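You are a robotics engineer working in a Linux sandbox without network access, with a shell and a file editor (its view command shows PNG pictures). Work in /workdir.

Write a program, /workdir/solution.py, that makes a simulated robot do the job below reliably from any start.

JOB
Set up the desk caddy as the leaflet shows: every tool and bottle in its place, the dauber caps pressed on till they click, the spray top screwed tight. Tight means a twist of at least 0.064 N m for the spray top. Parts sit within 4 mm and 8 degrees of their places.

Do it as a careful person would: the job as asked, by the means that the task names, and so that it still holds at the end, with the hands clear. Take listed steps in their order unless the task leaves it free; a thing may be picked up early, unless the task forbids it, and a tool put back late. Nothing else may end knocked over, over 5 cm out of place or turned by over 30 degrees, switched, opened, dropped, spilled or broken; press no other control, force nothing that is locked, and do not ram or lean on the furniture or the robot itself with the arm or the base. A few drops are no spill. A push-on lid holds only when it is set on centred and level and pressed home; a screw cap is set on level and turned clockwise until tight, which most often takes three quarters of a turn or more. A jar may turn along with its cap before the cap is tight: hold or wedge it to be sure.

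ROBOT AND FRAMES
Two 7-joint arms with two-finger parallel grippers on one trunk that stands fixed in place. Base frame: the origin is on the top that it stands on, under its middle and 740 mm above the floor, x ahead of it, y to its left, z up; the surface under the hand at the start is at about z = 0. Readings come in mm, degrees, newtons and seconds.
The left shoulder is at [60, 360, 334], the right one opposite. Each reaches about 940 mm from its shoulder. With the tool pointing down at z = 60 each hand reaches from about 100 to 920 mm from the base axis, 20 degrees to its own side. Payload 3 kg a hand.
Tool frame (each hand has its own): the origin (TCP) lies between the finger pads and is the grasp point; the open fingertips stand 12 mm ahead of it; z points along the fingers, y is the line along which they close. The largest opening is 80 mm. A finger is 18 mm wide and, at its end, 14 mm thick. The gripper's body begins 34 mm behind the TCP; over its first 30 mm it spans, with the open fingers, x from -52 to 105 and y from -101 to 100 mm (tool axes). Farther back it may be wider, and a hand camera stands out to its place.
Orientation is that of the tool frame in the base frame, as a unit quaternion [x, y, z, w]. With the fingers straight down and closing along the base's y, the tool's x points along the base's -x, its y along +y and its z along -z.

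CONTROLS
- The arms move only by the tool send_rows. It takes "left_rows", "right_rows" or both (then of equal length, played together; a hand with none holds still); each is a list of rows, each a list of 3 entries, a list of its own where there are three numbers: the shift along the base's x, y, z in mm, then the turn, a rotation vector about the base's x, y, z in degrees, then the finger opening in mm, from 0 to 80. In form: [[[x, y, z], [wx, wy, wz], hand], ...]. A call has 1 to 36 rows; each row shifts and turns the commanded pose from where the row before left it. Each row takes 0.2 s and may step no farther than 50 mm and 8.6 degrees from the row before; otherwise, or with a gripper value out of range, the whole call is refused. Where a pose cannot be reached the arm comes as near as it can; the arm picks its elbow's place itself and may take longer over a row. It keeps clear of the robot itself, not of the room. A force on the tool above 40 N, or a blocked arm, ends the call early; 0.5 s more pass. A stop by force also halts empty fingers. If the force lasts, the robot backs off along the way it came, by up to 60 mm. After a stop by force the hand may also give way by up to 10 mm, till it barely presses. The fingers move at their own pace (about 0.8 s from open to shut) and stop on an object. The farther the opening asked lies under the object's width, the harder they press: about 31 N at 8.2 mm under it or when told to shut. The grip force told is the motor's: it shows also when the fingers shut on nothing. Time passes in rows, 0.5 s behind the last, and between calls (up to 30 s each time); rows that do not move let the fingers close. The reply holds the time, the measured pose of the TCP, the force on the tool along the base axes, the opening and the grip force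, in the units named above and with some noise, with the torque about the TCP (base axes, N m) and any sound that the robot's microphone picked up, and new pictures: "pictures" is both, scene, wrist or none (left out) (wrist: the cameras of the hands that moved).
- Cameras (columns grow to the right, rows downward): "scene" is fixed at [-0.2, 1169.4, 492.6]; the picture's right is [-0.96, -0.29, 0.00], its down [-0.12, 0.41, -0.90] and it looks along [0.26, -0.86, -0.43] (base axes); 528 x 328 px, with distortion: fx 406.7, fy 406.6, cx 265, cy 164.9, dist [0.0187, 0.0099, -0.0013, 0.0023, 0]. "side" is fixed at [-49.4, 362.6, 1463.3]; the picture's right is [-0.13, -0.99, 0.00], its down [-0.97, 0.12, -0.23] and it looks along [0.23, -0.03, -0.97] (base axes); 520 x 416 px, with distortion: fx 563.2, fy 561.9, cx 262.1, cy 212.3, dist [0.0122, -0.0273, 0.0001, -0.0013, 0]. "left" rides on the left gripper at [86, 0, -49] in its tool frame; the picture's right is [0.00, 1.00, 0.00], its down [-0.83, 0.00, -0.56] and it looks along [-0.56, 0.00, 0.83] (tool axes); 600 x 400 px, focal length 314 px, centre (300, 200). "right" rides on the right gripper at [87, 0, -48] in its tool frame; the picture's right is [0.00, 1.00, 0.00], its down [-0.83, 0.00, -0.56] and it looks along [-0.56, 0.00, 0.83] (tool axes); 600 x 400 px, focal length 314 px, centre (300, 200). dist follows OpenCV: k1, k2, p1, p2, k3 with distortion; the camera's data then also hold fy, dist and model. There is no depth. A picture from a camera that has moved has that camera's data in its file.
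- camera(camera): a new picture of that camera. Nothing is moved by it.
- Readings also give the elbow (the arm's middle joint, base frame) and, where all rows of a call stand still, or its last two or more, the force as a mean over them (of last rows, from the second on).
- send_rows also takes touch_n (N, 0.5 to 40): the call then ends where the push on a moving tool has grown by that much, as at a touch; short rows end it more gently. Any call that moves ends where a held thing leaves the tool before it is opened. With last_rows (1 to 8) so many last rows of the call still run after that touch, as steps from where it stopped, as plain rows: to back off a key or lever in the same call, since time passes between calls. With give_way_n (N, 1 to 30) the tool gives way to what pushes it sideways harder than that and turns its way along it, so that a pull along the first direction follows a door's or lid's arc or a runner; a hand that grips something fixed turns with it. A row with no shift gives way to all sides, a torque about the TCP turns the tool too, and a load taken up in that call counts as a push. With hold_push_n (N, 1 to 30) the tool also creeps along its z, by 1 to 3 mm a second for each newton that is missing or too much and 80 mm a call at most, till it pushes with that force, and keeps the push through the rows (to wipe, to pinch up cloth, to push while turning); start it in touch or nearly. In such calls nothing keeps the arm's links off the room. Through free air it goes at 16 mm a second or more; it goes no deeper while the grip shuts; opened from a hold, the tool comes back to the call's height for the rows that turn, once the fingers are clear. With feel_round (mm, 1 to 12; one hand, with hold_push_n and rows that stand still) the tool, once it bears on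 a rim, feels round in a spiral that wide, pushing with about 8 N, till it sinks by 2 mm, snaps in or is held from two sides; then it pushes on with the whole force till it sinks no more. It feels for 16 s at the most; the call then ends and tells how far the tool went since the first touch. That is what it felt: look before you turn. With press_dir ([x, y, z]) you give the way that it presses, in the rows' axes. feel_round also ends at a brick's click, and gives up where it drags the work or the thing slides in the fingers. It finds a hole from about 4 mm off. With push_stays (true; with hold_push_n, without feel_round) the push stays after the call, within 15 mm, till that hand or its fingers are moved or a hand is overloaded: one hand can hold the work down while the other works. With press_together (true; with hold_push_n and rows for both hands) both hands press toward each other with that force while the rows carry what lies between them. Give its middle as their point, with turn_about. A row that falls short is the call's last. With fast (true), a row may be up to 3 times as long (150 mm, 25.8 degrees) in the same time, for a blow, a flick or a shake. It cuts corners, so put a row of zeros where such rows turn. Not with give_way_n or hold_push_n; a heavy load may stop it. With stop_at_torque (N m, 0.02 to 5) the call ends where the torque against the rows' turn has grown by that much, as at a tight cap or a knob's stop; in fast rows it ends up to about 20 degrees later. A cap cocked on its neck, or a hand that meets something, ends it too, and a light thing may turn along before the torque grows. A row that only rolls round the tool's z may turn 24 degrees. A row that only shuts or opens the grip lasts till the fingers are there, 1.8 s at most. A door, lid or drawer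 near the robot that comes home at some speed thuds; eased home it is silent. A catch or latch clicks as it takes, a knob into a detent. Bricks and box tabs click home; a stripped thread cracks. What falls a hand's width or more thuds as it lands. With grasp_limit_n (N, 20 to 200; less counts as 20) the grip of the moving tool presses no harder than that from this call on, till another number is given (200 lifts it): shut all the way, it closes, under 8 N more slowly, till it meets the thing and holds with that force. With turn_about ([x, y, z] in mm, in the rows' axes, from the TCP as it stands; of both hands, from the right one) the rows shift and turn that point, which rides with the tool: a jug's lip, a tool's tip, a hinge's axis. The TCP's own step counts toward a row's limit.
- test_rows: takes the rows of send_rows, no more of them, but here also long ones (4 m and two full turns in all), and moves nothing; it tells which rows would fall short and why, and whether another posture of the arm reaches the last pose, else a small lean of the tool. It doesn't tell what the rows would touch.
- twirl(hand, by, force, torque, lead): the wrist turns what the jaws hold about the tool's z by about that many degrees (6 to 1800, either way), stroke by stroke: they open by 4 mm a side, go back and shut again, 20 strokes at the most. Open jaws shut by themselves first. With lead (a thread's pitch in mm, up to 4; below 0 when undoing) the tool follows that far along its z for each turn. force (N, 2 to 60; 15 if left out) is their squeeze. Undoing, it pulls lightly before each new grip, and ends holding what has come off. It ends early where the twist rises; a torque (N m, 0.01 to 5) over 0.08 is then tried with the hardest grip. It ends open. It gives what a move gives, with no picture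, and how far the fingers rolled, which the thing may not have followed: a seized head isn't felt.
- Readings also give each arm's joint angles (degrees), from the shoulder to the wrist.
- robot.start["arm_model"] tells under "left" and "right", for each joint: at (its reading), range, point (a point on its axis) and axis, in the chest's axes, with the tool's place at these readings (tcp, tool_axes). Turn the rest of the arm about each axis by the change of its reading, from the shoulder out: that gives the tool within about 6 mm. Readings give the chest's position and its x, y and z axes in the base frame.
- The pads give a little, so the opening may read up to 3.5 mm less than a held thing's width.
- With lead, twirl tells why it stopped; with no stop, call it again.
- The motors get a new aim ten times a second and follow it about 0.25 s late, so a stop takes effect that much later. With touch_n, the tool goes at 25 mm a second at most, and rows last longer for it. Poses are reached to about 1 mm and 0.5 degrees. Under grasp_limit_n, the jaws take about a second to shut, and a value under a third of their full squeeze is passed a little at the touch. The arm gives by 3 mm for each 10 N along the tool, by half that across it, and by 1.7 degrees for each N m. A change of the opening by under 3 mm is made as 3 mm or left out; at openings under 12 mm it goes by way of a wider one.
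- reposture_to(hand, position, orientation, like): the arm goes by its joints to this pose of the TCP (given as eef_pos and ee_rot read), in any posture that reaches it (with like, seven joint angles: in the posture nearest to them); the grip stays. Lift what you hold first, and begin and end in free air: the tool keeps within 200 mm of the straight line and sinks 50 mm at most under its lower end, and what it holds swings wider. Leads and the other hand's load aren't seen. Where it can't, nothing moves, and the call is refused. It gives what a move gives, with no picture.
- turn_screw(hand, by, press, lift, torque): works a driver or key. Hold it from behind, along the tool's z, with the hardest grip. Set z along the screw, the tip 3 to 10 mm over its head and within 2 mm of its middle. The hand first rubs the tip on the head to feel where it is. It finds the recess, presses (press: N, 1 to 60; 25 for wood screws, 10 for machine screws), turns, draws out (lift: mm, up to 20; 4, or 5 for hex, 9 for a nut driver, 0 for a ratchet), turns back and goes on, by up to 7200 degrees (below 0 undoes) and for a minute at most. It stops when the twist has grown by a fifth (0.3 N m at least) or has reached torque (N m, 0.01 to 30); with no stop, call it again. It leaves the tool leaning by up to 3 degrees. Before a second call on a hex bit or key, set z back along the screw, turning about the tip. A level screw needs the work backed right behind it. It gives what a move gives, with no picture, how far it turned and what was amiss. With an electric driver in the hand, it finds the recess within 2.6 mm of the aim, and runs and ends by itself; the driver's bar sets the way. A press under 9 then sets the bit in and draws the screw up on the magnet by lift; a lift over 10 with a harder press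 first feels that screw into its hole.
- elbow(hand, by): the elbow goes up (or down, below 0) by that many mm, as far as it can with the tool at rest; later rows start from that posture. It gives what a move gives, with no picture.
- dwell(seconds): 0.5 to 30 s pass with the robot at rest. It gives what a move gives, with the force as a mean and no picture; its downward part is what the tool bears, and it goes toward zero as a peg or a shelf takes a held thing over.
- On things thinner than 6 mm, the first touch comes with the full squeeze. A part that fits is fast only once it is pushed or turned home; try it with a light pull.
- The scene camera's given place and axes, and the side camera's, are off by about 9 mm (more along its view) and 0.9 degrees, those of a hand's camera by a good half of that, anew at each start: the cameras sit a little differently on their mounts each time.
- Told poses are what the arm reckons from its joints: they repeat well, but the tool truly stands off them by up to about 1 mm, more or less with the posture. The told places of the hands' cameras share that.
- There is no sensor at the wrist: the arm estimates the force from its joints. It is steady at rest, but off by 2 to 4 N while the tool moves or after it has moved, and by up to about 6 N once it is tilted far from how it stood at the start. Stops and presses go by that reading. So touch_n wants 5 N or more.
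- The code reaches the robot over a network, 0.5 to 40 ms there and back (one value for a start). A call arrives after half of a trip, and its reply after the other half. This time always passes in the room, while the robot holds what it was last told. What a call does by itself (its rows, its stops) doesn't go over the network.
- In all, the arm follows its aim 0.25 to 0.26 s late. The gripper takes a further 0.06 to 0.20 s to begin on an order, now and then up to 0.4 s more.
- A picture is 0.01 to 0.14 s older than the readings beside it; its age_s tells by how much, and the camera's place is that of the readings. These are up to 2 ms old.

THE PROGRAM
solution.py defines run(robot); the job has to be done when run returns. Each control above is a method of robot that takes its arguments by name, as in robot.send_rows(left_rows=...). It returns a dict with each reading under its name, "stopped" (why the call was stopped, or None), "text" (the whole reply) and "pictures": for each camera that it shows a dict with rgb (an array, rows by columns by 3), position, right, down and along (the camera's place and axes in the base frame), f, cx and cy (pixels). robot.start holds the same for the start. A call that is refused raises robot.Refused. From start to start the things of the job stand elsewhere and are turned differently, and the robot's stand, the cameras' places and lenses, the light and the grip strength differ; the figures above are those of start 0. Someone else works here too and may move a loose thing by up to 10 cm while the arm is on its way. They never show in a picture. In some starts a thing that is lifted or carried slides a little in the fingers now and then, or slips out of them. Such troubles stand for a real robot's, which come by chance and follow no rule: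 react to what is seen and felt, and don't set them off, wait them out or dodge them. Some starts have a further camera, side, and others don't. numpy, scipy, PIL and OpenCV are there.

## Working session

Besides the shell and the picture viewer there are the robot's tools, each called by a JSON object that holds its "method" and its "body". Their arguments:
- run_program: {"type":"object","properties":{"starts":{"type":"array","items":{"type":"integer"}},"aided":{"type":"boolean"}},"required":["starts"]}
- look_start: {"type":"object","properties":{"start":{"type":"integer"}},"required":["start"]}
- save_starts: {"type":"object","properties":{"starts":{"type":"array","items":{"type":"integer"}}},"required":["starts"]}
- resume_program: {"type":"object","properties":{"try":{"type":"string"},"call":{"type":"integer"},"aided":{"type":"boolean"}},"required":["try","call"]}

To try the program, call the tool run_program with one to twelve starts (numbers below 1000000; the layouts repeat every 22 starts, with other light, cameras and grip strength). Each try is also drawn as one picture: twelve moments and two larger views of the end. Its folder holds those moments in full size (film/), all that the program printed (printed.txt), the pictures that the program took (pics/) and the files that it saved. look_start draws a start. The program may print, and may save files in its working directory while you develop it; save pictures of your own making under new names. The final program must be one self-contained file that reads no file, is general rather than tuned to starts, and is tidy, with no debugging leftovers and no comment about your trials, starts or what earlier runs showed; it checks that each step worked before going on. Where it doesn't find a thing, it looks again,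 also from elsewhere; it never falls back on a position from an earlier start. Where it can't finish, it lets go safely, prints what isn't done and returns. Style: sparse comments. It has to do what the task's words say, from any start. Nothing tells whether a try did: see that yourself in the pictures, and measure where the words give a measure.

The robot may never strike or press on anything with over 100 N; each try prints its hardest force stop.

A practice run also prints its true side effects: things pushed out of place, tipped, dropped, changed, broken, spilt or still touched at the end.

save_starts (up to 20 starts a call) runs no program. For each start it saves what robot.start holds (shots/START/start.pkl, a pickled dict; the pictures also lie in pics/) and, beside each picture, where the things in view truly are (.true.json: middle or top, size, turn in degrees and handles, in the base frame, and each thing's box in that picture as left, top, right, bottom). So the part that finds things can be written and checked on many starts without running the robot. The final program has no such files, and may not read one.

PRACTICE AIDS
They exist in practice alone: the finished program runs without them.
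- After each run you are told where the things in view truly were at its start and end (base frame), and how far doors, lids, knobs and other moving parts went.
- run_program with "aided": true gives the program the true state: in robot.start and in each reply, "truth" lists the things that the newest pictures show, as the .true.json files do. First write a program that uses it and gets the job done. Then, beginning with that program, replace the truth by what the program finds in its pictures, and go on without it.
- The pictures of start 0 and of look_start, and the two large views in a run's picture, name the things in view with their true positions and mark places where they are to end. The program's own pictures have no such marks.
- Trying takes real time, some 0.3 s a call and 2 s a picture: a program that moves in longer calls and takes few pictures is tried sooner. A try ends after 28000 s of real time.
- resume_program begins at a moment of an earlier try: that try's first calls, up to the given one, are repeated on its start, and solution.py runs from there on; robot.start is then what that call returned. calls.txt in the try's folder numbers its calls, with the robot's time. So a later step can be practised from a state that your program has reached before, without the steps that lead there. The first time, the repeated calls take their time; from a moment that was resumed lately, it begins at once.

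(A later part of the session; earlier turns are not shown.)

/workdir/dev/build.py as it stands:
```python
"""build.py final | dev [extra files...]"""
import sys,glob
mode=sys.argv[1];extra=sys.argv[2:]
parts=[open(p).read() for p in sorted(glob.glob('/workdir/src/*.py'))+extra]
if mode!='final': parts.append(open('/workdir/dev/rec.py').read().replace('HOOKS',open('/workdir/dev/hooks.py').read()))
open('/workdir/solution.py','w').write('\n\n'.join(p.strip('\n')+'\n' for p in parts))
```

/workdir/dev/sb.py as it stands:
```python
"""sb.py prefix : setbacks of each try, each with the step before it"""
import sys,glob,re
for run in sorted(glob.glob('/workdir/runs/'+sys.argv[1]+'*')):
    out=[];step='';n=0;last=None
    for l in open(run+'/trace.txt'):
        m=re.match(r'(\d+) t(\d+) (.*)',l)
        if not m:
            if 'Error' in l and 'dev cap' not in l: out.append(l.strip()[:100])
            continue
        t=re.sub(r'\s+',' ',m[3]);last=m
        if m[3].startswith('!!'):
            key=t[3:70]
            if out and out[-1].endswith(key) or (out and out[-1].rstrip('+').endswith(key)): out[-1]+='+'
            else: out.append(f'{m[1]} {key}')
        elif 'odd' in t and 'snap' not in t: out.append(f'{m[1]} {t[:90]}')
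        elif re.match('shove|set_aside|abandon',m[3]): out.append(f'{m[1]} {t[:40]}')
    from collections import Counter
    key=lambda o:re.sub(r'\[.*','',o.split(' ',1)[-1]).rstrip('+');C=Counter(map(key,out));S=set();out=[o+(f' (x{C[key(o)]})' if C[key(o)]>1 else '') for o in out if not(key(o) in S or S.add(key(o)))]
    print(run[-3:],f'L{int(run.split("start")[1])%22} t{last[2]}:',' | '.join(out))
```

{"method": "run_program", "body": {"starts": [354,355,357,358,359,362,366,368,372,373,374,375], "aided": true}}

```text
start 354: the program ran to its end; ended at 1691 s after 920 calls; force stops 109, the hardest at 138 N; side effects: caddy creaser is still touched; picture: runs/040_start354/film.png
truly, at the start (base frame, mm): desk caddy middle [308.0, 130.0, 15.0], turned -90.0 degrees; spotted cup middle [477.0, 229.0, 39.0], turned -61.0 degrees; dome brush middle [98.0, -18.0, 28.0], turned -123.0 degrees; caddy divider middle [458.0, 20.0, 44.0], turned -82.0 degrees; pocket ruler middle [293.0, 466.0, 16.0], turned 155.0 degrees; paper creaser middle [377.0, 438.0, 17.0], turned 155.0 degrees; black dauber middle [217.0, -104.0, 39.0], turned -46.0 degrees; teal dauber middle [452.0, -178.0, 39.0], turned -15.0 degrees; pink dauber middle [158.0, -239.0, 39.0], turned 130.0 degrees; spritz bottle middle [52.0, -155.0, 40.0], turned 114.0 degrees; mini mister middle [449.0, -84.0, 41.0], turned 50.0 degrees; stamp scrubber middle [595.0, -186.0, 31.0], turned 40.0 degrees; mop brush middle [249.0, 479.0, 20.0], turned 155.0 degrees; glue pen middle [340.0, 460.0, 20.0], turned 155.0 degrees; detail brush middle [414.0, 411.0, 19.0], turned 155.0 degrees; dauber cap middle [393.0, -126.0, 10.0], turned -35.0 degrees
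truly, at the end (base frame, mm): desk caddy middle [407.0, -154.0, 15.0], turned -103.0 degrees; spotted cup middle [390.0, -197.0, 69.0], turned 39.0 degrees; dome brush middle [389.0, -38.0, 34.0], turned -77.0 degrees; caddy divider middle [411.0, -135.0, 46.0], turned -13.0 degrees; pocket ruler middle [293.0, 466.0, 16.0], turned 155.0 degrees; paper creaser middle [262.0, 155.0, 119.0], turned -84.0 degrees; black dauber middle [445.0, -179.0, 45.0], turned 45.0 degrees; teal dauber middle [433.0, -227.0, 45.0], turned -25.0 degrees; pink dauber middle [422.0, -276.0, 45.0], turned -17.0 degrees; spritz bottle middle [364.0, -161.0, 46.0], turned 78.0 degrees; mini mister middle [353.0, -210.0, 47.0], turned 35.0 degrees; stamp scrubber middle [342.0, -259.0, 37.0], turned 27.0 degrees; mop brush middle [249.0, 479.0, 20.0], turned 155.0 degrees; glue pen middle [340.0, 460.0, 20.0], turned 155.0 degrees; detail brush middle [414.0, 411.0, 19.0], turned 155.0 degrees; dauber cap middle [433.0, -227.0, 80.0], turned -44.0 degrees
CRASH RuntimeError('dev cap')

start 355: the program ran to its end; ended at 1369 s after 821 calls; force stops 0; side effects: none; picture: runs/040_start355/film.png
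truly, at the start (base frame, mm): desk caddy middle [323.0, 143.0, 15.0], turned -95.0 degrees; spotted cup middle [598.0, 391.0, 39.0], turned 138.0 degrees; dome brush middle [304.0, -95.0, 28.0], turned 55.0 degrees; caddy divider middle [470.0, 20.0, 44.0], turned -97.0 degrees; pocket ruler middle [366.0, 443.0, 16.0], turned 165.0 degrees; paper creaser middle [454.0, 430.0, 17.0], turned 165.0 degrees; black dauber middle [487.0, -236.0, 39.0], turned 23.0 degrees; teal dauber middle [184.0, -18.0, 39.0], turned 93.0 degrees; pink dauber middle [448.0, -145.0, 39.0], turned 163.0 degrees; spritz bottle middle [68.0, -160.0, 40.0], turned 94.0 degrees; mini mister middle [215.0, -125.0, 41.0], turned 42.0 degrees; stamp scrubber middle [253.0, -212.0, 31.0], turned 161.0 degrees; mop brush middle [321.0, 447.0, 20.0], turned 165.0 degrees; glue pen middle [413.0, 445.0, 20.0], turned 165.0 degrees; detail brush middle [496.0, 411.0, 19.0], turned 165.0 degrees; dauber cap middle [157.0, 168.0, 10.0], turned 170.0 degrees
truly, at the end (base frame, mm): desk caddy middle [324.0, 144.0, 15.0], turned -95.0 degrees; spotted cup middle [370.0, 245.0, 45.0], turned -95.0 degrees; dome brush middle [290.0, 256.0, 34.0], turned -100.0 degrees; caddy divider middle [326.0, 164.0, 46.0], turned 175.0 degrees; pocket ruler middle [269.0, 201.0, 81.0], turned -95.0 degrees; paper creaser middle [304.0, 198.0, 71.0], turned -95.0 degrees; black dauber middle [364.0, 125.0, 45.0], turned 108.0 degrees; teal dauber middle [360.0, 73.0, 45.0], turned 75.0 degrees; pink dauber middle [355.0, 23.0, 45.0], turned 158.0 degrees; spritz bottle middle [283.0, 131.0, 46.0], turned 130.0 degrees; mini mister middle [278.0, 82.0, 47.0], turned 36.0 degrees; stamp scrubber middle [273.0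, 32.0, 37.0], turned 80.0 degrees; mop brush middle [382.0, 223.0, 94.0], turned 74.0 degrees; glue pen middle [355.0, 226.0, 73.0], turned 132.0 degrees; detail brush middle [371.0, 248.0, 85.0], turned 126.0 degrees; dauber cap middle [364.0, 125.0, 80.0], turned 120.0 degrees
821 The caddy is set up.

start 357: the program ran to its end; ended at 1365 s after 745 calls; force stops 0; side effects: none; picture: runs/040_start357/film.png
truly, at the start (base frame, mm): desk caddy middle [318.0, 140.0, 15.0], turned -92.0 degrees; spotted cup middle [116.0, 183.0, 39.0], turned -43.0 degrees; dome brush middle [330.0, -67.0, 28.0], turned -20.0 degrees; caddy divider middle [443.0, 90.0, 44.0], turned -92.0 degrees; pocket ruler middle [304.0, 433.0, 16.0], turned 177.0 degrees; paper creaser middle [392.0, 439.0, 17.0], turned 177.0 degrees; black dauber middle [328.0, -181.0, 39.0], turned 2.0 degrees; teal dauber middle [424.0, -80.0, 39.0], turned -75.0 degrees; pink dauber middle [614.0, -106.0, 39.0], turned 57.0 degrees; spritz bottle middle [195.0, 30.0, 40.0], turned 127.0 degrees; mini mister middle [497.0, -153.0, 41.0], turned -14.0 degrees; stamp scrubber middle [164.0, -221.0, 31.0], turned -81.0 degrees; mop brush middle [259.0, 428.0, 20.0], turned 177.0 degrees; glue pen middle [350.0, 445.0, 20.0], turned 177.0 degrees; detail brush middle [437.0, 429.0, 19.0], turned 177.0 degrees; dauber cap middle [363.0, -238.0, 10.0], turned -39.0 degrees
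truly, at the end (base frame, mm): desk caddy middle [318.0, 141.0, 15.0], turned -93.0 degrees; spotted cup middle [358.0, 244.0, 45.0], turned -93.0 degrees; dome brush middle [281.0, 252.0, 34.0], turned 172.0 degrees; caddy divider middle [320.0, 161.0, 46.0], turned 178.0 degrees; pocket ruler middle [261.0, 196.0, 81.0], turned -92.0 degrees; paper creaser middle [296.0, 194.0, 71.0], turned -93.0 degrees; black dauber middle [360.0, 123.0, 45.0], turned 59.0 degrees; teal dauber middle [358.0, 73.0, 45.0], turned -79.0 degrees; pink dauber middle [355.0, 23.0, 45.0], turned 83.0 degrees; spritz bottle middle [278.0, 126.0, 46.0], turned -108.0 degrees; mini mister middle [275.0, 78.0, 47.0], turned -17.0 degrees; stamp scrubber middle [274.0, 27.0, 37.0], turned 6.0 degrees; mop brush middle [370.0, 222.0, 94.0], turned 98.0 degrees; glue pen middle [344.0, 223.0, 73.0], turned 74.0 degrees; detail brush middle [358.0, 246.0, 85.0], turned 128.0 degrees; dauber cap middle [358.0, 73.0, 80.0], turned -40.0 degrees
745 The caddy is set up.

start 358: the program ran to its end; ended at 1531 s after 797 calls; force stops 0; side effects: none; picture: runs/040_start358/film.png
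truly, at the start (base frame, mm): desk caddy middle [308.0, 228.0, 15.0], turned -105.0 degrees; spotted cup middle [483.0, 303.0, 39.0], turned -110.0 degrees; dome brush middle [237.0, -10.0, 28.0], turned -140.0 degrees; caddy divider middle [458.0, 160.0, 44.0], turned -90.0 degrees; pocket ruler middle [379.0, 537.0, 16.0], turned 172.0 degrees; paper creaser middle [467.0, 534.0, 17.0], turned 172.0 degrees; black dauber middle [510.0, 170.0, 39.0], turned 178.0 degrees; teal dauber middle [250.0, -108.0, 39.0], turned 5.0 degrees; pink dauber middle [397.0, -87.0, 39.0], turned 16.0 degrees; spritz bottle middle [554.0, -21.0, 40.0], turned -118.0 degrees; mini mister middle [331.0, -22.0, 41.0], turned -166.0 degrees; stamp scrubber middle [633.0, -76.0, 31.0], turned -97.0 degrees; mop brush middle [333.0, 536.0, 20.0], turned 172.0 degrees; glue pen middle [425.0, 544.0, 20.0], turned 172.0 degrees; detail brush middle [511.0, 520.0, 19.0], turned 172.0 degrees; dauber cap middle [31.0, 133.0, 10.0], turned -87.0 degrees
truly, at the end (base frame, mm): desk caddy middle [310.0, 228.0, 15.0], turned -104.0 degrees; spotted cup middle [370.0, 320.0, 45.0], turned -104.0 degrees; dome brush middle [296.0, 343.0, 34.0], turned -19.0 degrees; caddy divider middle [315.0, 247.0, 46.0], turned -14.0 degrees; pocket ruler middle [262.0, 294.0, 81.0], turned -104.0 degrees; paper creaser middle [299.0, 284.0, 71.0], turned -104.0 degrees; black dauber middle [347.0, 203.0, 45.0], turned -125.0 degrees; teal dauber middle [335.0, 154.0, 45.0], turned 171.0 degrees; pink dauber middle [320.0, 105.0, 45.0], turned 61.0 degrees; spritz bottle middle [267.0, 222.0, 46.0], turned 106.0 degrees; mini mister middle [255.0, 174.0, 47.0], turned -167.0 degrees; stamp scrubber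 middle [242.0, 125.0, 37.0], turned -82.0 degrees; mop brush middle [378.0, 297.0, 94.0], turned 68.0 degrees; glue pen middle [353.0, 303.0, 73.0], turned 136.0 degrees; detail brush middle [371.0, 322.0, 85.0], turned 104.0 degrees; dauber cap middle [347.0, 203.0, 80.0], turned -103.0 degrees
797 The caddy is set up.

start 359: the program ran to its end; ended at 1429 s after 772 calls; force stops 0; side effects: none; picture: runs/040_start359/film.png
truly, at the start (base frame, mm): desk caddy middle [329.0, 39.0, 15.0], turned -95.0 degrees; spotted cup middle [485.0, 165.0, 39.0], turned -105.0 degrees; dome brush middle [146.0, -172.0, 28.0], turned 178.0 degrees; caddy divider middle [467.0, 21.0, 44.0], turned -87.0 degrees; pocket ruler middle [305.0, 352.0, 16.0], turned 169.0 degrees; paper creaser middle [393.0, 345.0, 17.0], turned 169.0 degrees; black dauber middle [478.0, -377.0, 39.0], turned -170.0 degrees; teal dauber middle [377.0, -177.0, 39.0], turned 176.0 degrees; pink dauber middle [422.0, -333.0, 39.0], turned -7.0 degrees; spritz bottle middle [149.0, -1.0, 40.0], turned 169.0 degrees; mini mister middle [393.0, -267.0, 41.0], turned 113.0 degrees; stamp scrubber middle [439.0, -211.0, 31.0], turned -48.0 degrees; mop brush middle [259.0, 353.0, 20.0], turned 169.0 degrees; glue pen middle [352.0, 357.0, 20.0], turned 169.0 degrees; detail brush middle [436.0, 329.0, 19.0], turned 169.0 degrees; dauber cap middle [153.0, 90.0, 10.0], turned 124.0 degrees
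truly, at the end (base frame, mm): desk caddy middle [329.0, 38.0, 15.0], turned -95.0 degrees; spotted cup middle [374.0, 138.0, 45.0], turned -94.0 degrees; dome brush middle [295.0, 150.0, 34.0], turned -157.0 degrees; caddy divider middle [330.0, 58.0, 46.0], turned -5.0 degrees; pocket ruler middle [276.0, 95.0, 81.0], turned -95.0 degrees; paper creaser middle [309.0, 92.0, 71.0], turned -95.0 degrees; black dauber middle [369.0, 18.0, 45.0], turned -66.0 degrees; teal dauber middle [365.0, -31.0, 45.0], turned 176.0 degrees; pink dauber middle [360.0, -81.0, 45.0], turned 7.0 degrees; spritz bottle middle [287.0, 25.0, 46.0], turned -16.0 degrees; mini mister middle [282.0, -25.0, 47.0], turned 107.0 degrees; stamp scrubber middle [278.0, -74.0, 37.0], turned -68.0 degrees; mop brush middle [386.0, 116.0, 94.0], turned -9.0 degrees; glue pen middle [360.0, 118.0, 73.0], turned 147.0 degrees; detail brush middle [374.0, 140.0, 85.0], turned 126.0 degrees; dauber cap middle [365.0, -31.0, 80.0], turned 27.0 degrees
772 The caddy is set up.

start 362: the program ran to its end; ended at 8 s after 7 calls; force stops 2, the hardest at 64 N; side effects: none; picture: runs/040_start362/film.png
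truly, at the start (base frame, mm): desk caddy middle [254.0, 280.0, 15.0], turned -90.0 degrees; spotted cup middle [395.0, 358.0, 39.0], turned -67.0 degrees; dome brush middle [21.0, 97.0, 28.0], turned -47.0 degrees; caddy divider middle [371.0, 220.0, 44.0], turned -88.0 degrees; pocket ruler middle [214.0, 558.0, 16.0], turned -154.0 degrees; paper creaser middle [289.0, 606.0, 17.0], turned -154.0 degrees; black dauber middle [234.0, -87.0, 39.0], turned 2.0 degrees; teal dauber middle [375.0, -45.0, 39.0], turned 100.0 degrees; pink dauber middle [122.0, 228.0, 39.0], turned -27.0 degrees; spritz bottle middle [195.0, -23.0, 40.0], turned -86.0 degrees; mini mister middle [376.0, 10.0, 41.0], turned -154.0 degrees; stamp scrubber middle [134.0, 152.0, 31.0], turned -41.0 degrees; mop brush middle [177.0, 532.0, 20.0], turned -154.0 degrees; glue pen middle [249.0, 591.0, 20.0], turned -154.0 degrees; detail brush middle [333.0, 619.0, 19.0], turned -154.0 degrees; dauber cap middle [278.0, 94.0, 10.0], turned -6.0 degrees
truly, at the end (base frame, mm): desk caddy middle [254.0, 280.0, 15.0], turned -90.0 degrees; spotted cup middle [395.0, 358.0, 39.0], turned -67.0 degrees; dome brush middle [21.0, 97.0, 28.0], turned -47.0 degrees; caddy divider middle [371.0, 220.0, 44.0], turned -88.0 degrees; pocket ruler middle [214.0, 558.0, 16.0], turned -154.0 degrees; paper creaser middle [289.0, 606.0, 17.0], turned -154.0 degrees; black dauber middle [234.0, -87.0, 39.0], turned 2.0 degrees; teal dauber middle [375.0, -45.0, 39.0], turned 100.0 degrees; pink dauber middle [122.0, 228.0, 39.0], turned -27.0 degrees; spritz bottle middle [195.0, -23.0, 40.0], turned -86.0 degrees; mini mister middle [376.0, 10.0, 41.0], turned -154.0 degrees; stamp scrubber middle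 [134.0, 152.0, 31.0], turned -41.0 degrees; mop brush middle [177.0, 532.0, 20.0], turned -154.0 degrees; glue pen middle [249.0, 591.0, 20.0], turned -154.0 degrees; detail brush middle [333.0, 619.0, 19.0], turned -154.0 degrees; dauber cap middle [278.0, 94.0, 10.0], turned -6.0 degrees
7 Not done: divider, black dauber, teal dauber, pink dauber, first cap, second cap, third cap, spritz bottle, mister, scrubber, spray top, dome brush, cup, glue pen, detail brush, mop brush, creaser, ruler

start 366: the program ran to its end; ended at 1556 s after 810 calls; force stops 0; side effects: none; picture: runs/040_start366/film.png
truly, at the start (base frame, mm): desk caddy middle [313.0, 327.0, 15.0], turned -89.0 degrees; spotted cup middle [520.0, 654.0, 39.0], turned -123.0 degrees; dome brush middle [424.0, 39.0, 28.0], turned -85.0 degrees; caddy divider middle [441.0, 180.0, 44.0], turned -99.0 degrees; pocket ruler middle [255.0, 639.0, 16.0], turned 170.0 degrees; paper creaser middle [343.0, 635.0, 17.0], turned 170.0 degrees; black dauber middle [506.0, -19.0, 39.0], turned 178.0 degrees; teal dauber middle [454.0, 388.0, 39.0], turned 74.0 degrees; pink dauber middle [224.0, 23.0, 39.0], turned 102.0 degrees; spritz bottle middle [86.0, 136.0, 40.0], turned -17.0 degrees; mini mister middle [269.0, -43.0, 41.0], turned 163.0 degrees; stamp scrubber middle [180.0, 208.0, 31.0], turned 60.0 degrees; mop brush middle [209.0, 640.0, 20.0], turned 170.0 degrees; glue pen middle [301.0, 646.0, 20.0], turned 170.0 degrees; detail brush middle [386.0, 620.0, 19.0], turned 170.0 degrees; dauber cap middle [214.0, 130.0, 10.0], turned 2.0 degrees
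truly, at the end (base frame, mm): desk caddy middle [314.0, 328.0, 15.0], turned -89.0 degrees; spotted cup middle [349.0, 433.0, 45.0], turned -88.0 degrees; dome brush middle [269.0, 436.0, 34.0], turned 156.0 degrees; caddy divider middle [314.0, 348.0, 46.0], turned -179.0 degrees; pocket ruler middle [251.0, 380.0, 81.0], turned -89.0 degrees; paper creaser middle [290.0, 380.0, 71.0], turned -89.0 degrees; black dauber middle [357.0, 312.0, 45.0], turned -88.0 degrees; teal dauber middle [358.0, 263.0, 45.0], turned 73.0 degrees; pink dauber middle [358.0, 213.0, 45.0], turned 70.0 degrees; spritz bottle middle [274.0, 312.0, 46.0], turned -104.0 degrees; mini mister middle [275.0, 262.0, 47.0], turned 14.0 degrees; stamp scrubber middle [275.0, 212.0, 37.0], turned 31.0 degrees; mop brush middle [362.0, 413.0, 94.0], turned 78.0 degrees; glue pen middle [337.0, 412.0, 73.0], turned 94.0 degrees; detail brush middle [348.0, 436.0, 85.0], turned 129.0 degrees; dauber cap middle [357.0, 312.0, 80.0], turned 4.0 degrees
810 The caddy is set up.

start 368: the program ran to its end; ended at 1331 s after 726 calls; force stops 0; side effects: none; picture: runs/040_start368/film.png
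truly, at the start (base frame, mm): desk caddy middle [209.0, 118.0, 15.0], turned -173.0 degrees; spotted cup middle [439.0, 200.0, 39.0], turned -57.0 degrees; dome brush middle [453.0, -67.0, 28.0], turned 112.0 degrees; caddy divider middle [440.0, 56.0, 44.0], turned -78.0 degrees; pocket ruler middle [327.0, 431.0, 16.0], turned 166.0 degrees; paper creaser middle [415.0, 419.0, 17.0], turned 166.0 degrees; black dauber middle [549.0, -232.0, 39.0], turned -169.0 degrees; teal dauber middle [164.0, -62.0, 39.0], turned 118.0 degrees; pink dauber middle [180.0, -233.0, 39.0], turned 155.0 degrees; spritz bottle middle [492.0, -157.0, 40.0], turned -2.0 degrees; mini mister middle [326.0, -20.0, 41.0], turned 111.0 degrees; stamp scrubber middle [305.0, -119.0, 31.0], turned 42.0 degrees; mop brush middle [282.0, 435.0, 20.0], turned 166.0 degrees; glue pen middle [374.0, 433.0, 20.0], turned 166.0 degrees; detail brush middle [457.0, 401.0, 19.0], turned 166.0 degrees; dauber cap middle [243.0, -138.0, 10.0], turned -54.0 degrees
truly, at the end (base frame, mm): desk caddy middle [210.0, 119.0, 15.0], turned -173.0 degrees; spotted cup middle [317.0, 96.0, 45.0], turned -172.0 degrees; dome brush middle [312.0, 175.0, 34.0], turned -150.0 degrees; caddy divider middle [229.0, 121.0, 46.0], turned 97.0 degrees; pocket ruler middle [254.0, 182.0, 81.0], turned -173.0 degrees; paper creaser middle [259.0, 149.0, 71.0], turned -173.0 degrees; black dauber middle [198.0, 75.0, 45.0], turned -61.0 degrees; teal dauber middle [149.0, 70.0, 45.0], turned -98.0 degrees; pink dauber middle [99.0, 64.0, 45.0], turned 72.0 degrees; spritz bottle middle [189.0, 156.0, 46.0], turned -65.0 degrees; mini mister middle [140.0, 150.0, 47.0], turned 88.0 degrees; stamp scrubber middle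 [90.0, 144.0, 37.0], turned 108.0 degrees; mop brush middle [299.0, 80.0, 94.0], turned 5.0 degrees; glue pen middle [294.0, 106.0, 73.0], turned 101.0 degrees; detail brush middle [319.0, 96.0, 85.0], turned 20.0 degrees; dauber cap middle [99.0, 64.0, 80.0], turned -2.0 degrees
726 The caddy is set up.

start 372: the program ran to its end; ended at 1408 s after 773 calls; force stops 1, the hardest at 40 N; side effects: none; picture: runs/040_start372/film.png
truly, at the start (base frame, mm): desk caddy middle [333.0, 130.0, 15.0], turned -90.0 degrees; spotted cup middle [558.0, 447.0, 39.0], turned -126.0 degrees; dome brush middle [90.0, -57.0, 28.0], turned 116.0 degrees; caddy divider middle [471.0, 131.0, 44.0], turned -72.0 degrees; pocket ruler middle [314.0, 453.0, 16.0], turned 164.0 degrees; paper creaser middle [402.0, 439.0, 17.0], turned 164.0 degrees; black dauber middle [125.0, -169.0, 39.0], turned 176.0 degrees; teal dauber middle [285.0, -60.0, 39.0], turned 106.0 degrees; pink dauber middle [464.0, -54.0, 39.0], turned 89.0 degrees; spritz bottle middle [399.0, -94.0, 40.0], turned -94.0 degrees; mini mister middle [374.0, -180.0, 41.0], turned 27.0 degrees; stamp scrubber middle [277.0, -229.0, 31.0], turned -88.0 degrees; mop brush middle [269.0, 458.0, 20.0], turned 164.0 degrees; glue pen middle [362.0, 454.0, 20.0], turned 164.0 degrees; detail brush middle [443.0, 419.0, 19.0], turned 164.0 degrees; dauber cap middle [181.0, 50.0, 10.0], turned -161.0 degrees
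truly, at the end (base frame, mm): desk caddy middle [335.0, 128.0, 15.0], turned -93.0 degrees; spotted cup middle [376.0, 230.0, 45.0], turned -92.0 degrees; dome brush middle [297.0, 239.0, 34.0], turned -142.0 degrees; caddy divider middle [336.0, 148.0, 46.0], turned -3.0 degrees; pocket ruler middle [277.0, 183.0, 81.0], turned -92.0 degrees; paper creaser middle [316.0, 181.0, 71.0], turned -93.0 degrees; black dauber middle [377.0, 111.0, 45.0], turned 25.0 degrees; teal dauber middle [374.0, 60.0, 45.0], turned 106.0 degrees; pink dauber middle [371.0, 11.0, 45.0], turned 120.0 degrees; spritz bottle middle [294.0, 114.0, 46.0], turned -163.0 degrees; mini mister middle [293.0, 64.0, 47.0], turned 24.0 degrees; stamp scrubber middle [290.0, 15.0, 37.0], turned -150.0 degrees; mop brush middle [390.0, 210.0, 94.0], turned -100.0 degrees; glue pen middle [362.0, 210.0, 73.0], turned 89.0 degrees; detail brush middle [378.0, 232.0, 85.0], turned 126.0 degrees; dauber cap middle [377.0, 111.0, 80.0], turned -103.0 degrees
773 The caddy is set up.

start 373: the program ran to its end; ended at 1462 s after 806 calls; force stops 0; side effects: none; picture: runs/040_start373/film.png
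truly, at the start (base frame, mm): desk caddy middle [301.0, -159.0, 15.0], turned -93.0 degrees; spotted cup middle [454.0, -59.0, 39.0], turned 143.0 degrees; dome brush middle [481.0, -479.0, 28.0], turned 3.0 degrees; caddy divider middle [467.0, -242.0, 44.0], turned -62.0 degrees; pocket ruler middle [194.0, 114.0, 16.0], turned 164.0 degrees; paper creaser middle [281.0, 98.0, 17.0], turned 164.0 degrees; black dauber middle [615.0, -433.0, 39.0], turned 141.0 degrees; teal dauber middle [503.0, -378.0, 39.0], turned -120.0 degrees; pink dauber middle [334.0, -379.0, 39.0], turned -7.0 degrees; spritz bottle middle [398.0, -354.0, 40.0], turned 29.0 degrees; mini mister middle [263.0, -347.0, 41.0], turned 148.0 degrees; stamp scrubber middle [101.0, -490.0, 31.0], turned 75.0 degrees; mop brush middle [149.0, 120.0, 20.0], turned 163.0 degrees; glue pen middle [241.0, 114.0, 20.0], turned 164.0 degrees; detail brush middle [323.0, 78.0, 19.0], turned 164.0 degrees; dauber cap middle [85.0, -223.0, 10.0], turned -76.0 degrees
truly, at the end (base frame, mm): desk caddy middle [301.0, -161.0, 15.0], turned -93.0 degrees; spotted cup middle [342.0, -60.0, 45.0], turned -92.0 degrees; dome brush middle [264.0, -53.0, 34.0], turned 101.0 degrees; caddy divider middle [303.0, -141.0, 46.0], turned -3.0 degrees; pocket ruler middle [244.0, -106.0, 81.0], turned -93.0 degrees; paper creaser middle [280.0, -108.0, 71.0], turned -93.0 degrees; black dauber middle [342.0, -180.0, 45.0], turned -172.0 degrees; teal dauber middle [340.0, -230.0, 45.0], turned -1.0 degrees; pink dauber middle [337.0, -280.0, 45.0], turned -76.0 degrees; spritz bottle middle [261.0, -175.0, 46.0], turned -125.0 degrees; mini mister middle [258.0, -225.0, 47.0], turned 174.0 degrees; stamp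 scrubber middle [255.0, -276.0, 37.0], turned -163.0 degrees; mop brush middle [356.0, -80.0, 94.0], turned 47.0 degrees; glue pen middle [330.0, -79.0, 73.0], turned 91.0 degrees; detail brush middle [342.0, -58.0, 85.0], turned 126.0 degrees; dauber cap middle [342.0, -180.0, 80.0], turned -62.0 degrees
806 The caddy is set up.

start 374: the program ran to its end; ended at 1655 s after 858 calls; force stops 0; side effects: none; picture: runs/040_start374/film.png
truly, at the start (base frame, mm): desk caddy middle [320.0, 344.0, 15.0], turned -91.0 degrees; spotted cup middle [456.0, 462.0, 39.0], turned -85.0 degrees; dome brush middle [184.0, 210.0, 28.0], turned -17.0 degrees; caddy divider middle [444.0, 296.0, 44.0], turned -86.0 degrees; pocket ruler middle [256.0, 636.0, 16.0], turned 176.0 degrees; paper creaser middle [345.0, 639.0, 17.0], turned 176.0 degrees; black dauber middle [443.0, -27.0, 39.0], turned 28.0 degrees; teal dauber middle [500.0, 126.0, 39.0], turned -143.0 degrees; pink dauber middle [519.0, 32.0, 39.0], turned -134.0 degrees; spritz bottle middle [530.0, -115.0, 40.0], turned -2.0 degrees; mini mister middle [437.0, 168.0, 41.0], turned -65.0 degrees; stamp scrubber middle [340.0, 137.0, 31.0], turned 5.0 degrees; mop brush middle [211.0, 632.0, 20.0], turned 176.0 degrees; glue pen middle [302.0, 646.0, 20.0], turned 176.0 degrees; detail brush middle [389.0, 629.0, 19.0], turned 176.0 degrees; dauber cap middle [159.0, 444.0, 10.0], turned 11.0 degrees
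truly, at the end (base frame, mm): desk caddy middle [321.0, 345.0, 15.0], turned -91.0 degrees; spotted cup middle [358.0, 448.0, 45.0], turned -92.0 degrees; dome brush middle [279.0, 454.0, 34.0], turned 146.0 degrees; caddy divider middle [321.0, 365.0, 46.0], turned 179.0 degrees; pocket ruler middle [262.0, 398.0, 81.0], turned -91.0 degrees; paper creaser middle [298.0, 398.0, 71.0], turned -91.0 degrees; black dauber middle [362.0, 329.0, 45.0], turned 101.0 degrees; teal dauber middle [362.0, 278.0, 45.0], turned -49.0 degrees; pink dauber middle [361.0, 229.0, 45.0], turned -123.0 degrees; spritz bottle middle [281.0, 330.0, 46.0], turned -152.0 degrees; mini mister middle [280.0, 280.0, 47.0], turned -65.0 degrees; stamp scrubber middle [278.0, 231.0, 37.0], turned 36.0 degrees; mop brush middle [371.0, 427.0, 94.0], turned 70.0 degrees; glue pen middle [346.0, 427.0, 73.0], turned 150.0 degrees; detail brush middle [359.0, 451.0, 85.0], turned 130.0 degrees; dauber cap middle [362.0, 329.0, 80.0], turned -106.0 degrees
858 The caddy is set up.

start 375: the program ran to its end; ended at 1748 s after 860 calls; force stops 0; side effects: none; picture: runs/040_start375/film.png
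truly, at the start (base frame, mm): desk caddy middle [305.0, 309.0, 15.0], turned -91.0 degrees; spotted cup middle [456.0, 420.0, 39.0], turned -149.0 degrees; dome brush middle [135.0, 230.0, 28.0], turned 2.0 degrees; caddy divider middle [489.0, 257.0, 44.0], turned -82.0 degrees; pocket ruler middle [227.0, 643.0, 16.0], turned 176.0 degrees; paper creaser middle [315.0, 647.0, 17.0], turned 176.0 degrees; black dauber middle [384.0, -54.0, 39.0], turned 49.0 degrees; teal dauber middle [491.0, 104.0, 39.0], turned 56.0 degrees; pink dauber middle [494.0, 45.0, 39.0], turned 171.0 degrees; spritz bottle middle [138.0, 70.0, 40.0], turned 7.0 degrees; mini mister middle [126.0, 131.0, 41.0], turned 119.0 degrees; stamp scrubber middle [530.0, -35.0, 31.0], turned -82.0 degrees; mop brush middle [182.0, 638.0, 20.0], turned 176.0 degrees; glue pen middle [273.0, 654.0, 20.0], turned 176.0 degrees; detail brush middle [360.0, 637.0, 19.0], turned 176.0 degrees; dauber cap middle [182.0, 311.0, 10.0], turned 16.0 degrees
truly, at the end (base frame, mm): desk caddy middle [307.0, 311.0, 15.0], turned -91.0 degrees; spotted cup middle [346.0, 414.0, 45.0], turned -91.0 degrees; dome brush middle [267.0, 420.0, 34.0], turned 166.0 degrees; caddy divider middle [308.0, 330.0, 46.0], turned 179.0 degrees; pocket ruler middle [248.0, 364.0, 81.0], turned -92.0 degrees; paper creaser middle [285.0, 363.0, 71.0], turned -91.0 degrees; black dauber middle [348.0, 293.0, 45.0], turned -117.0 degrees; teal dauber middle [346.0, 243.0, 45.0], turned 127.0 degrees; pink dauber middle [346.0, 193.0, 45.0], turned 170.0 degrees; mini mister middle [265.0, 247.0, 47.0], turned 178.0 degrees; stamp scrubber middle [263.0, 196.0, 37.0], turned 143.0 degrees; mop brush middle [359.0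, 395.0, 94.0], turned 46.0 degrees; glue pen middle [333.0, 394.0, 73.0], turned 151.0 degrees; detail brush middle [347.0, 417.0, 85.0], turned 128.0 degrees; dauber cap middle [346.0, 193.0, 80.0], turned 120.0 degrees; dauber cap middle [348.0, 293.0, 80.0], turned 97.0 degrees
860 The caddy is set up.
```

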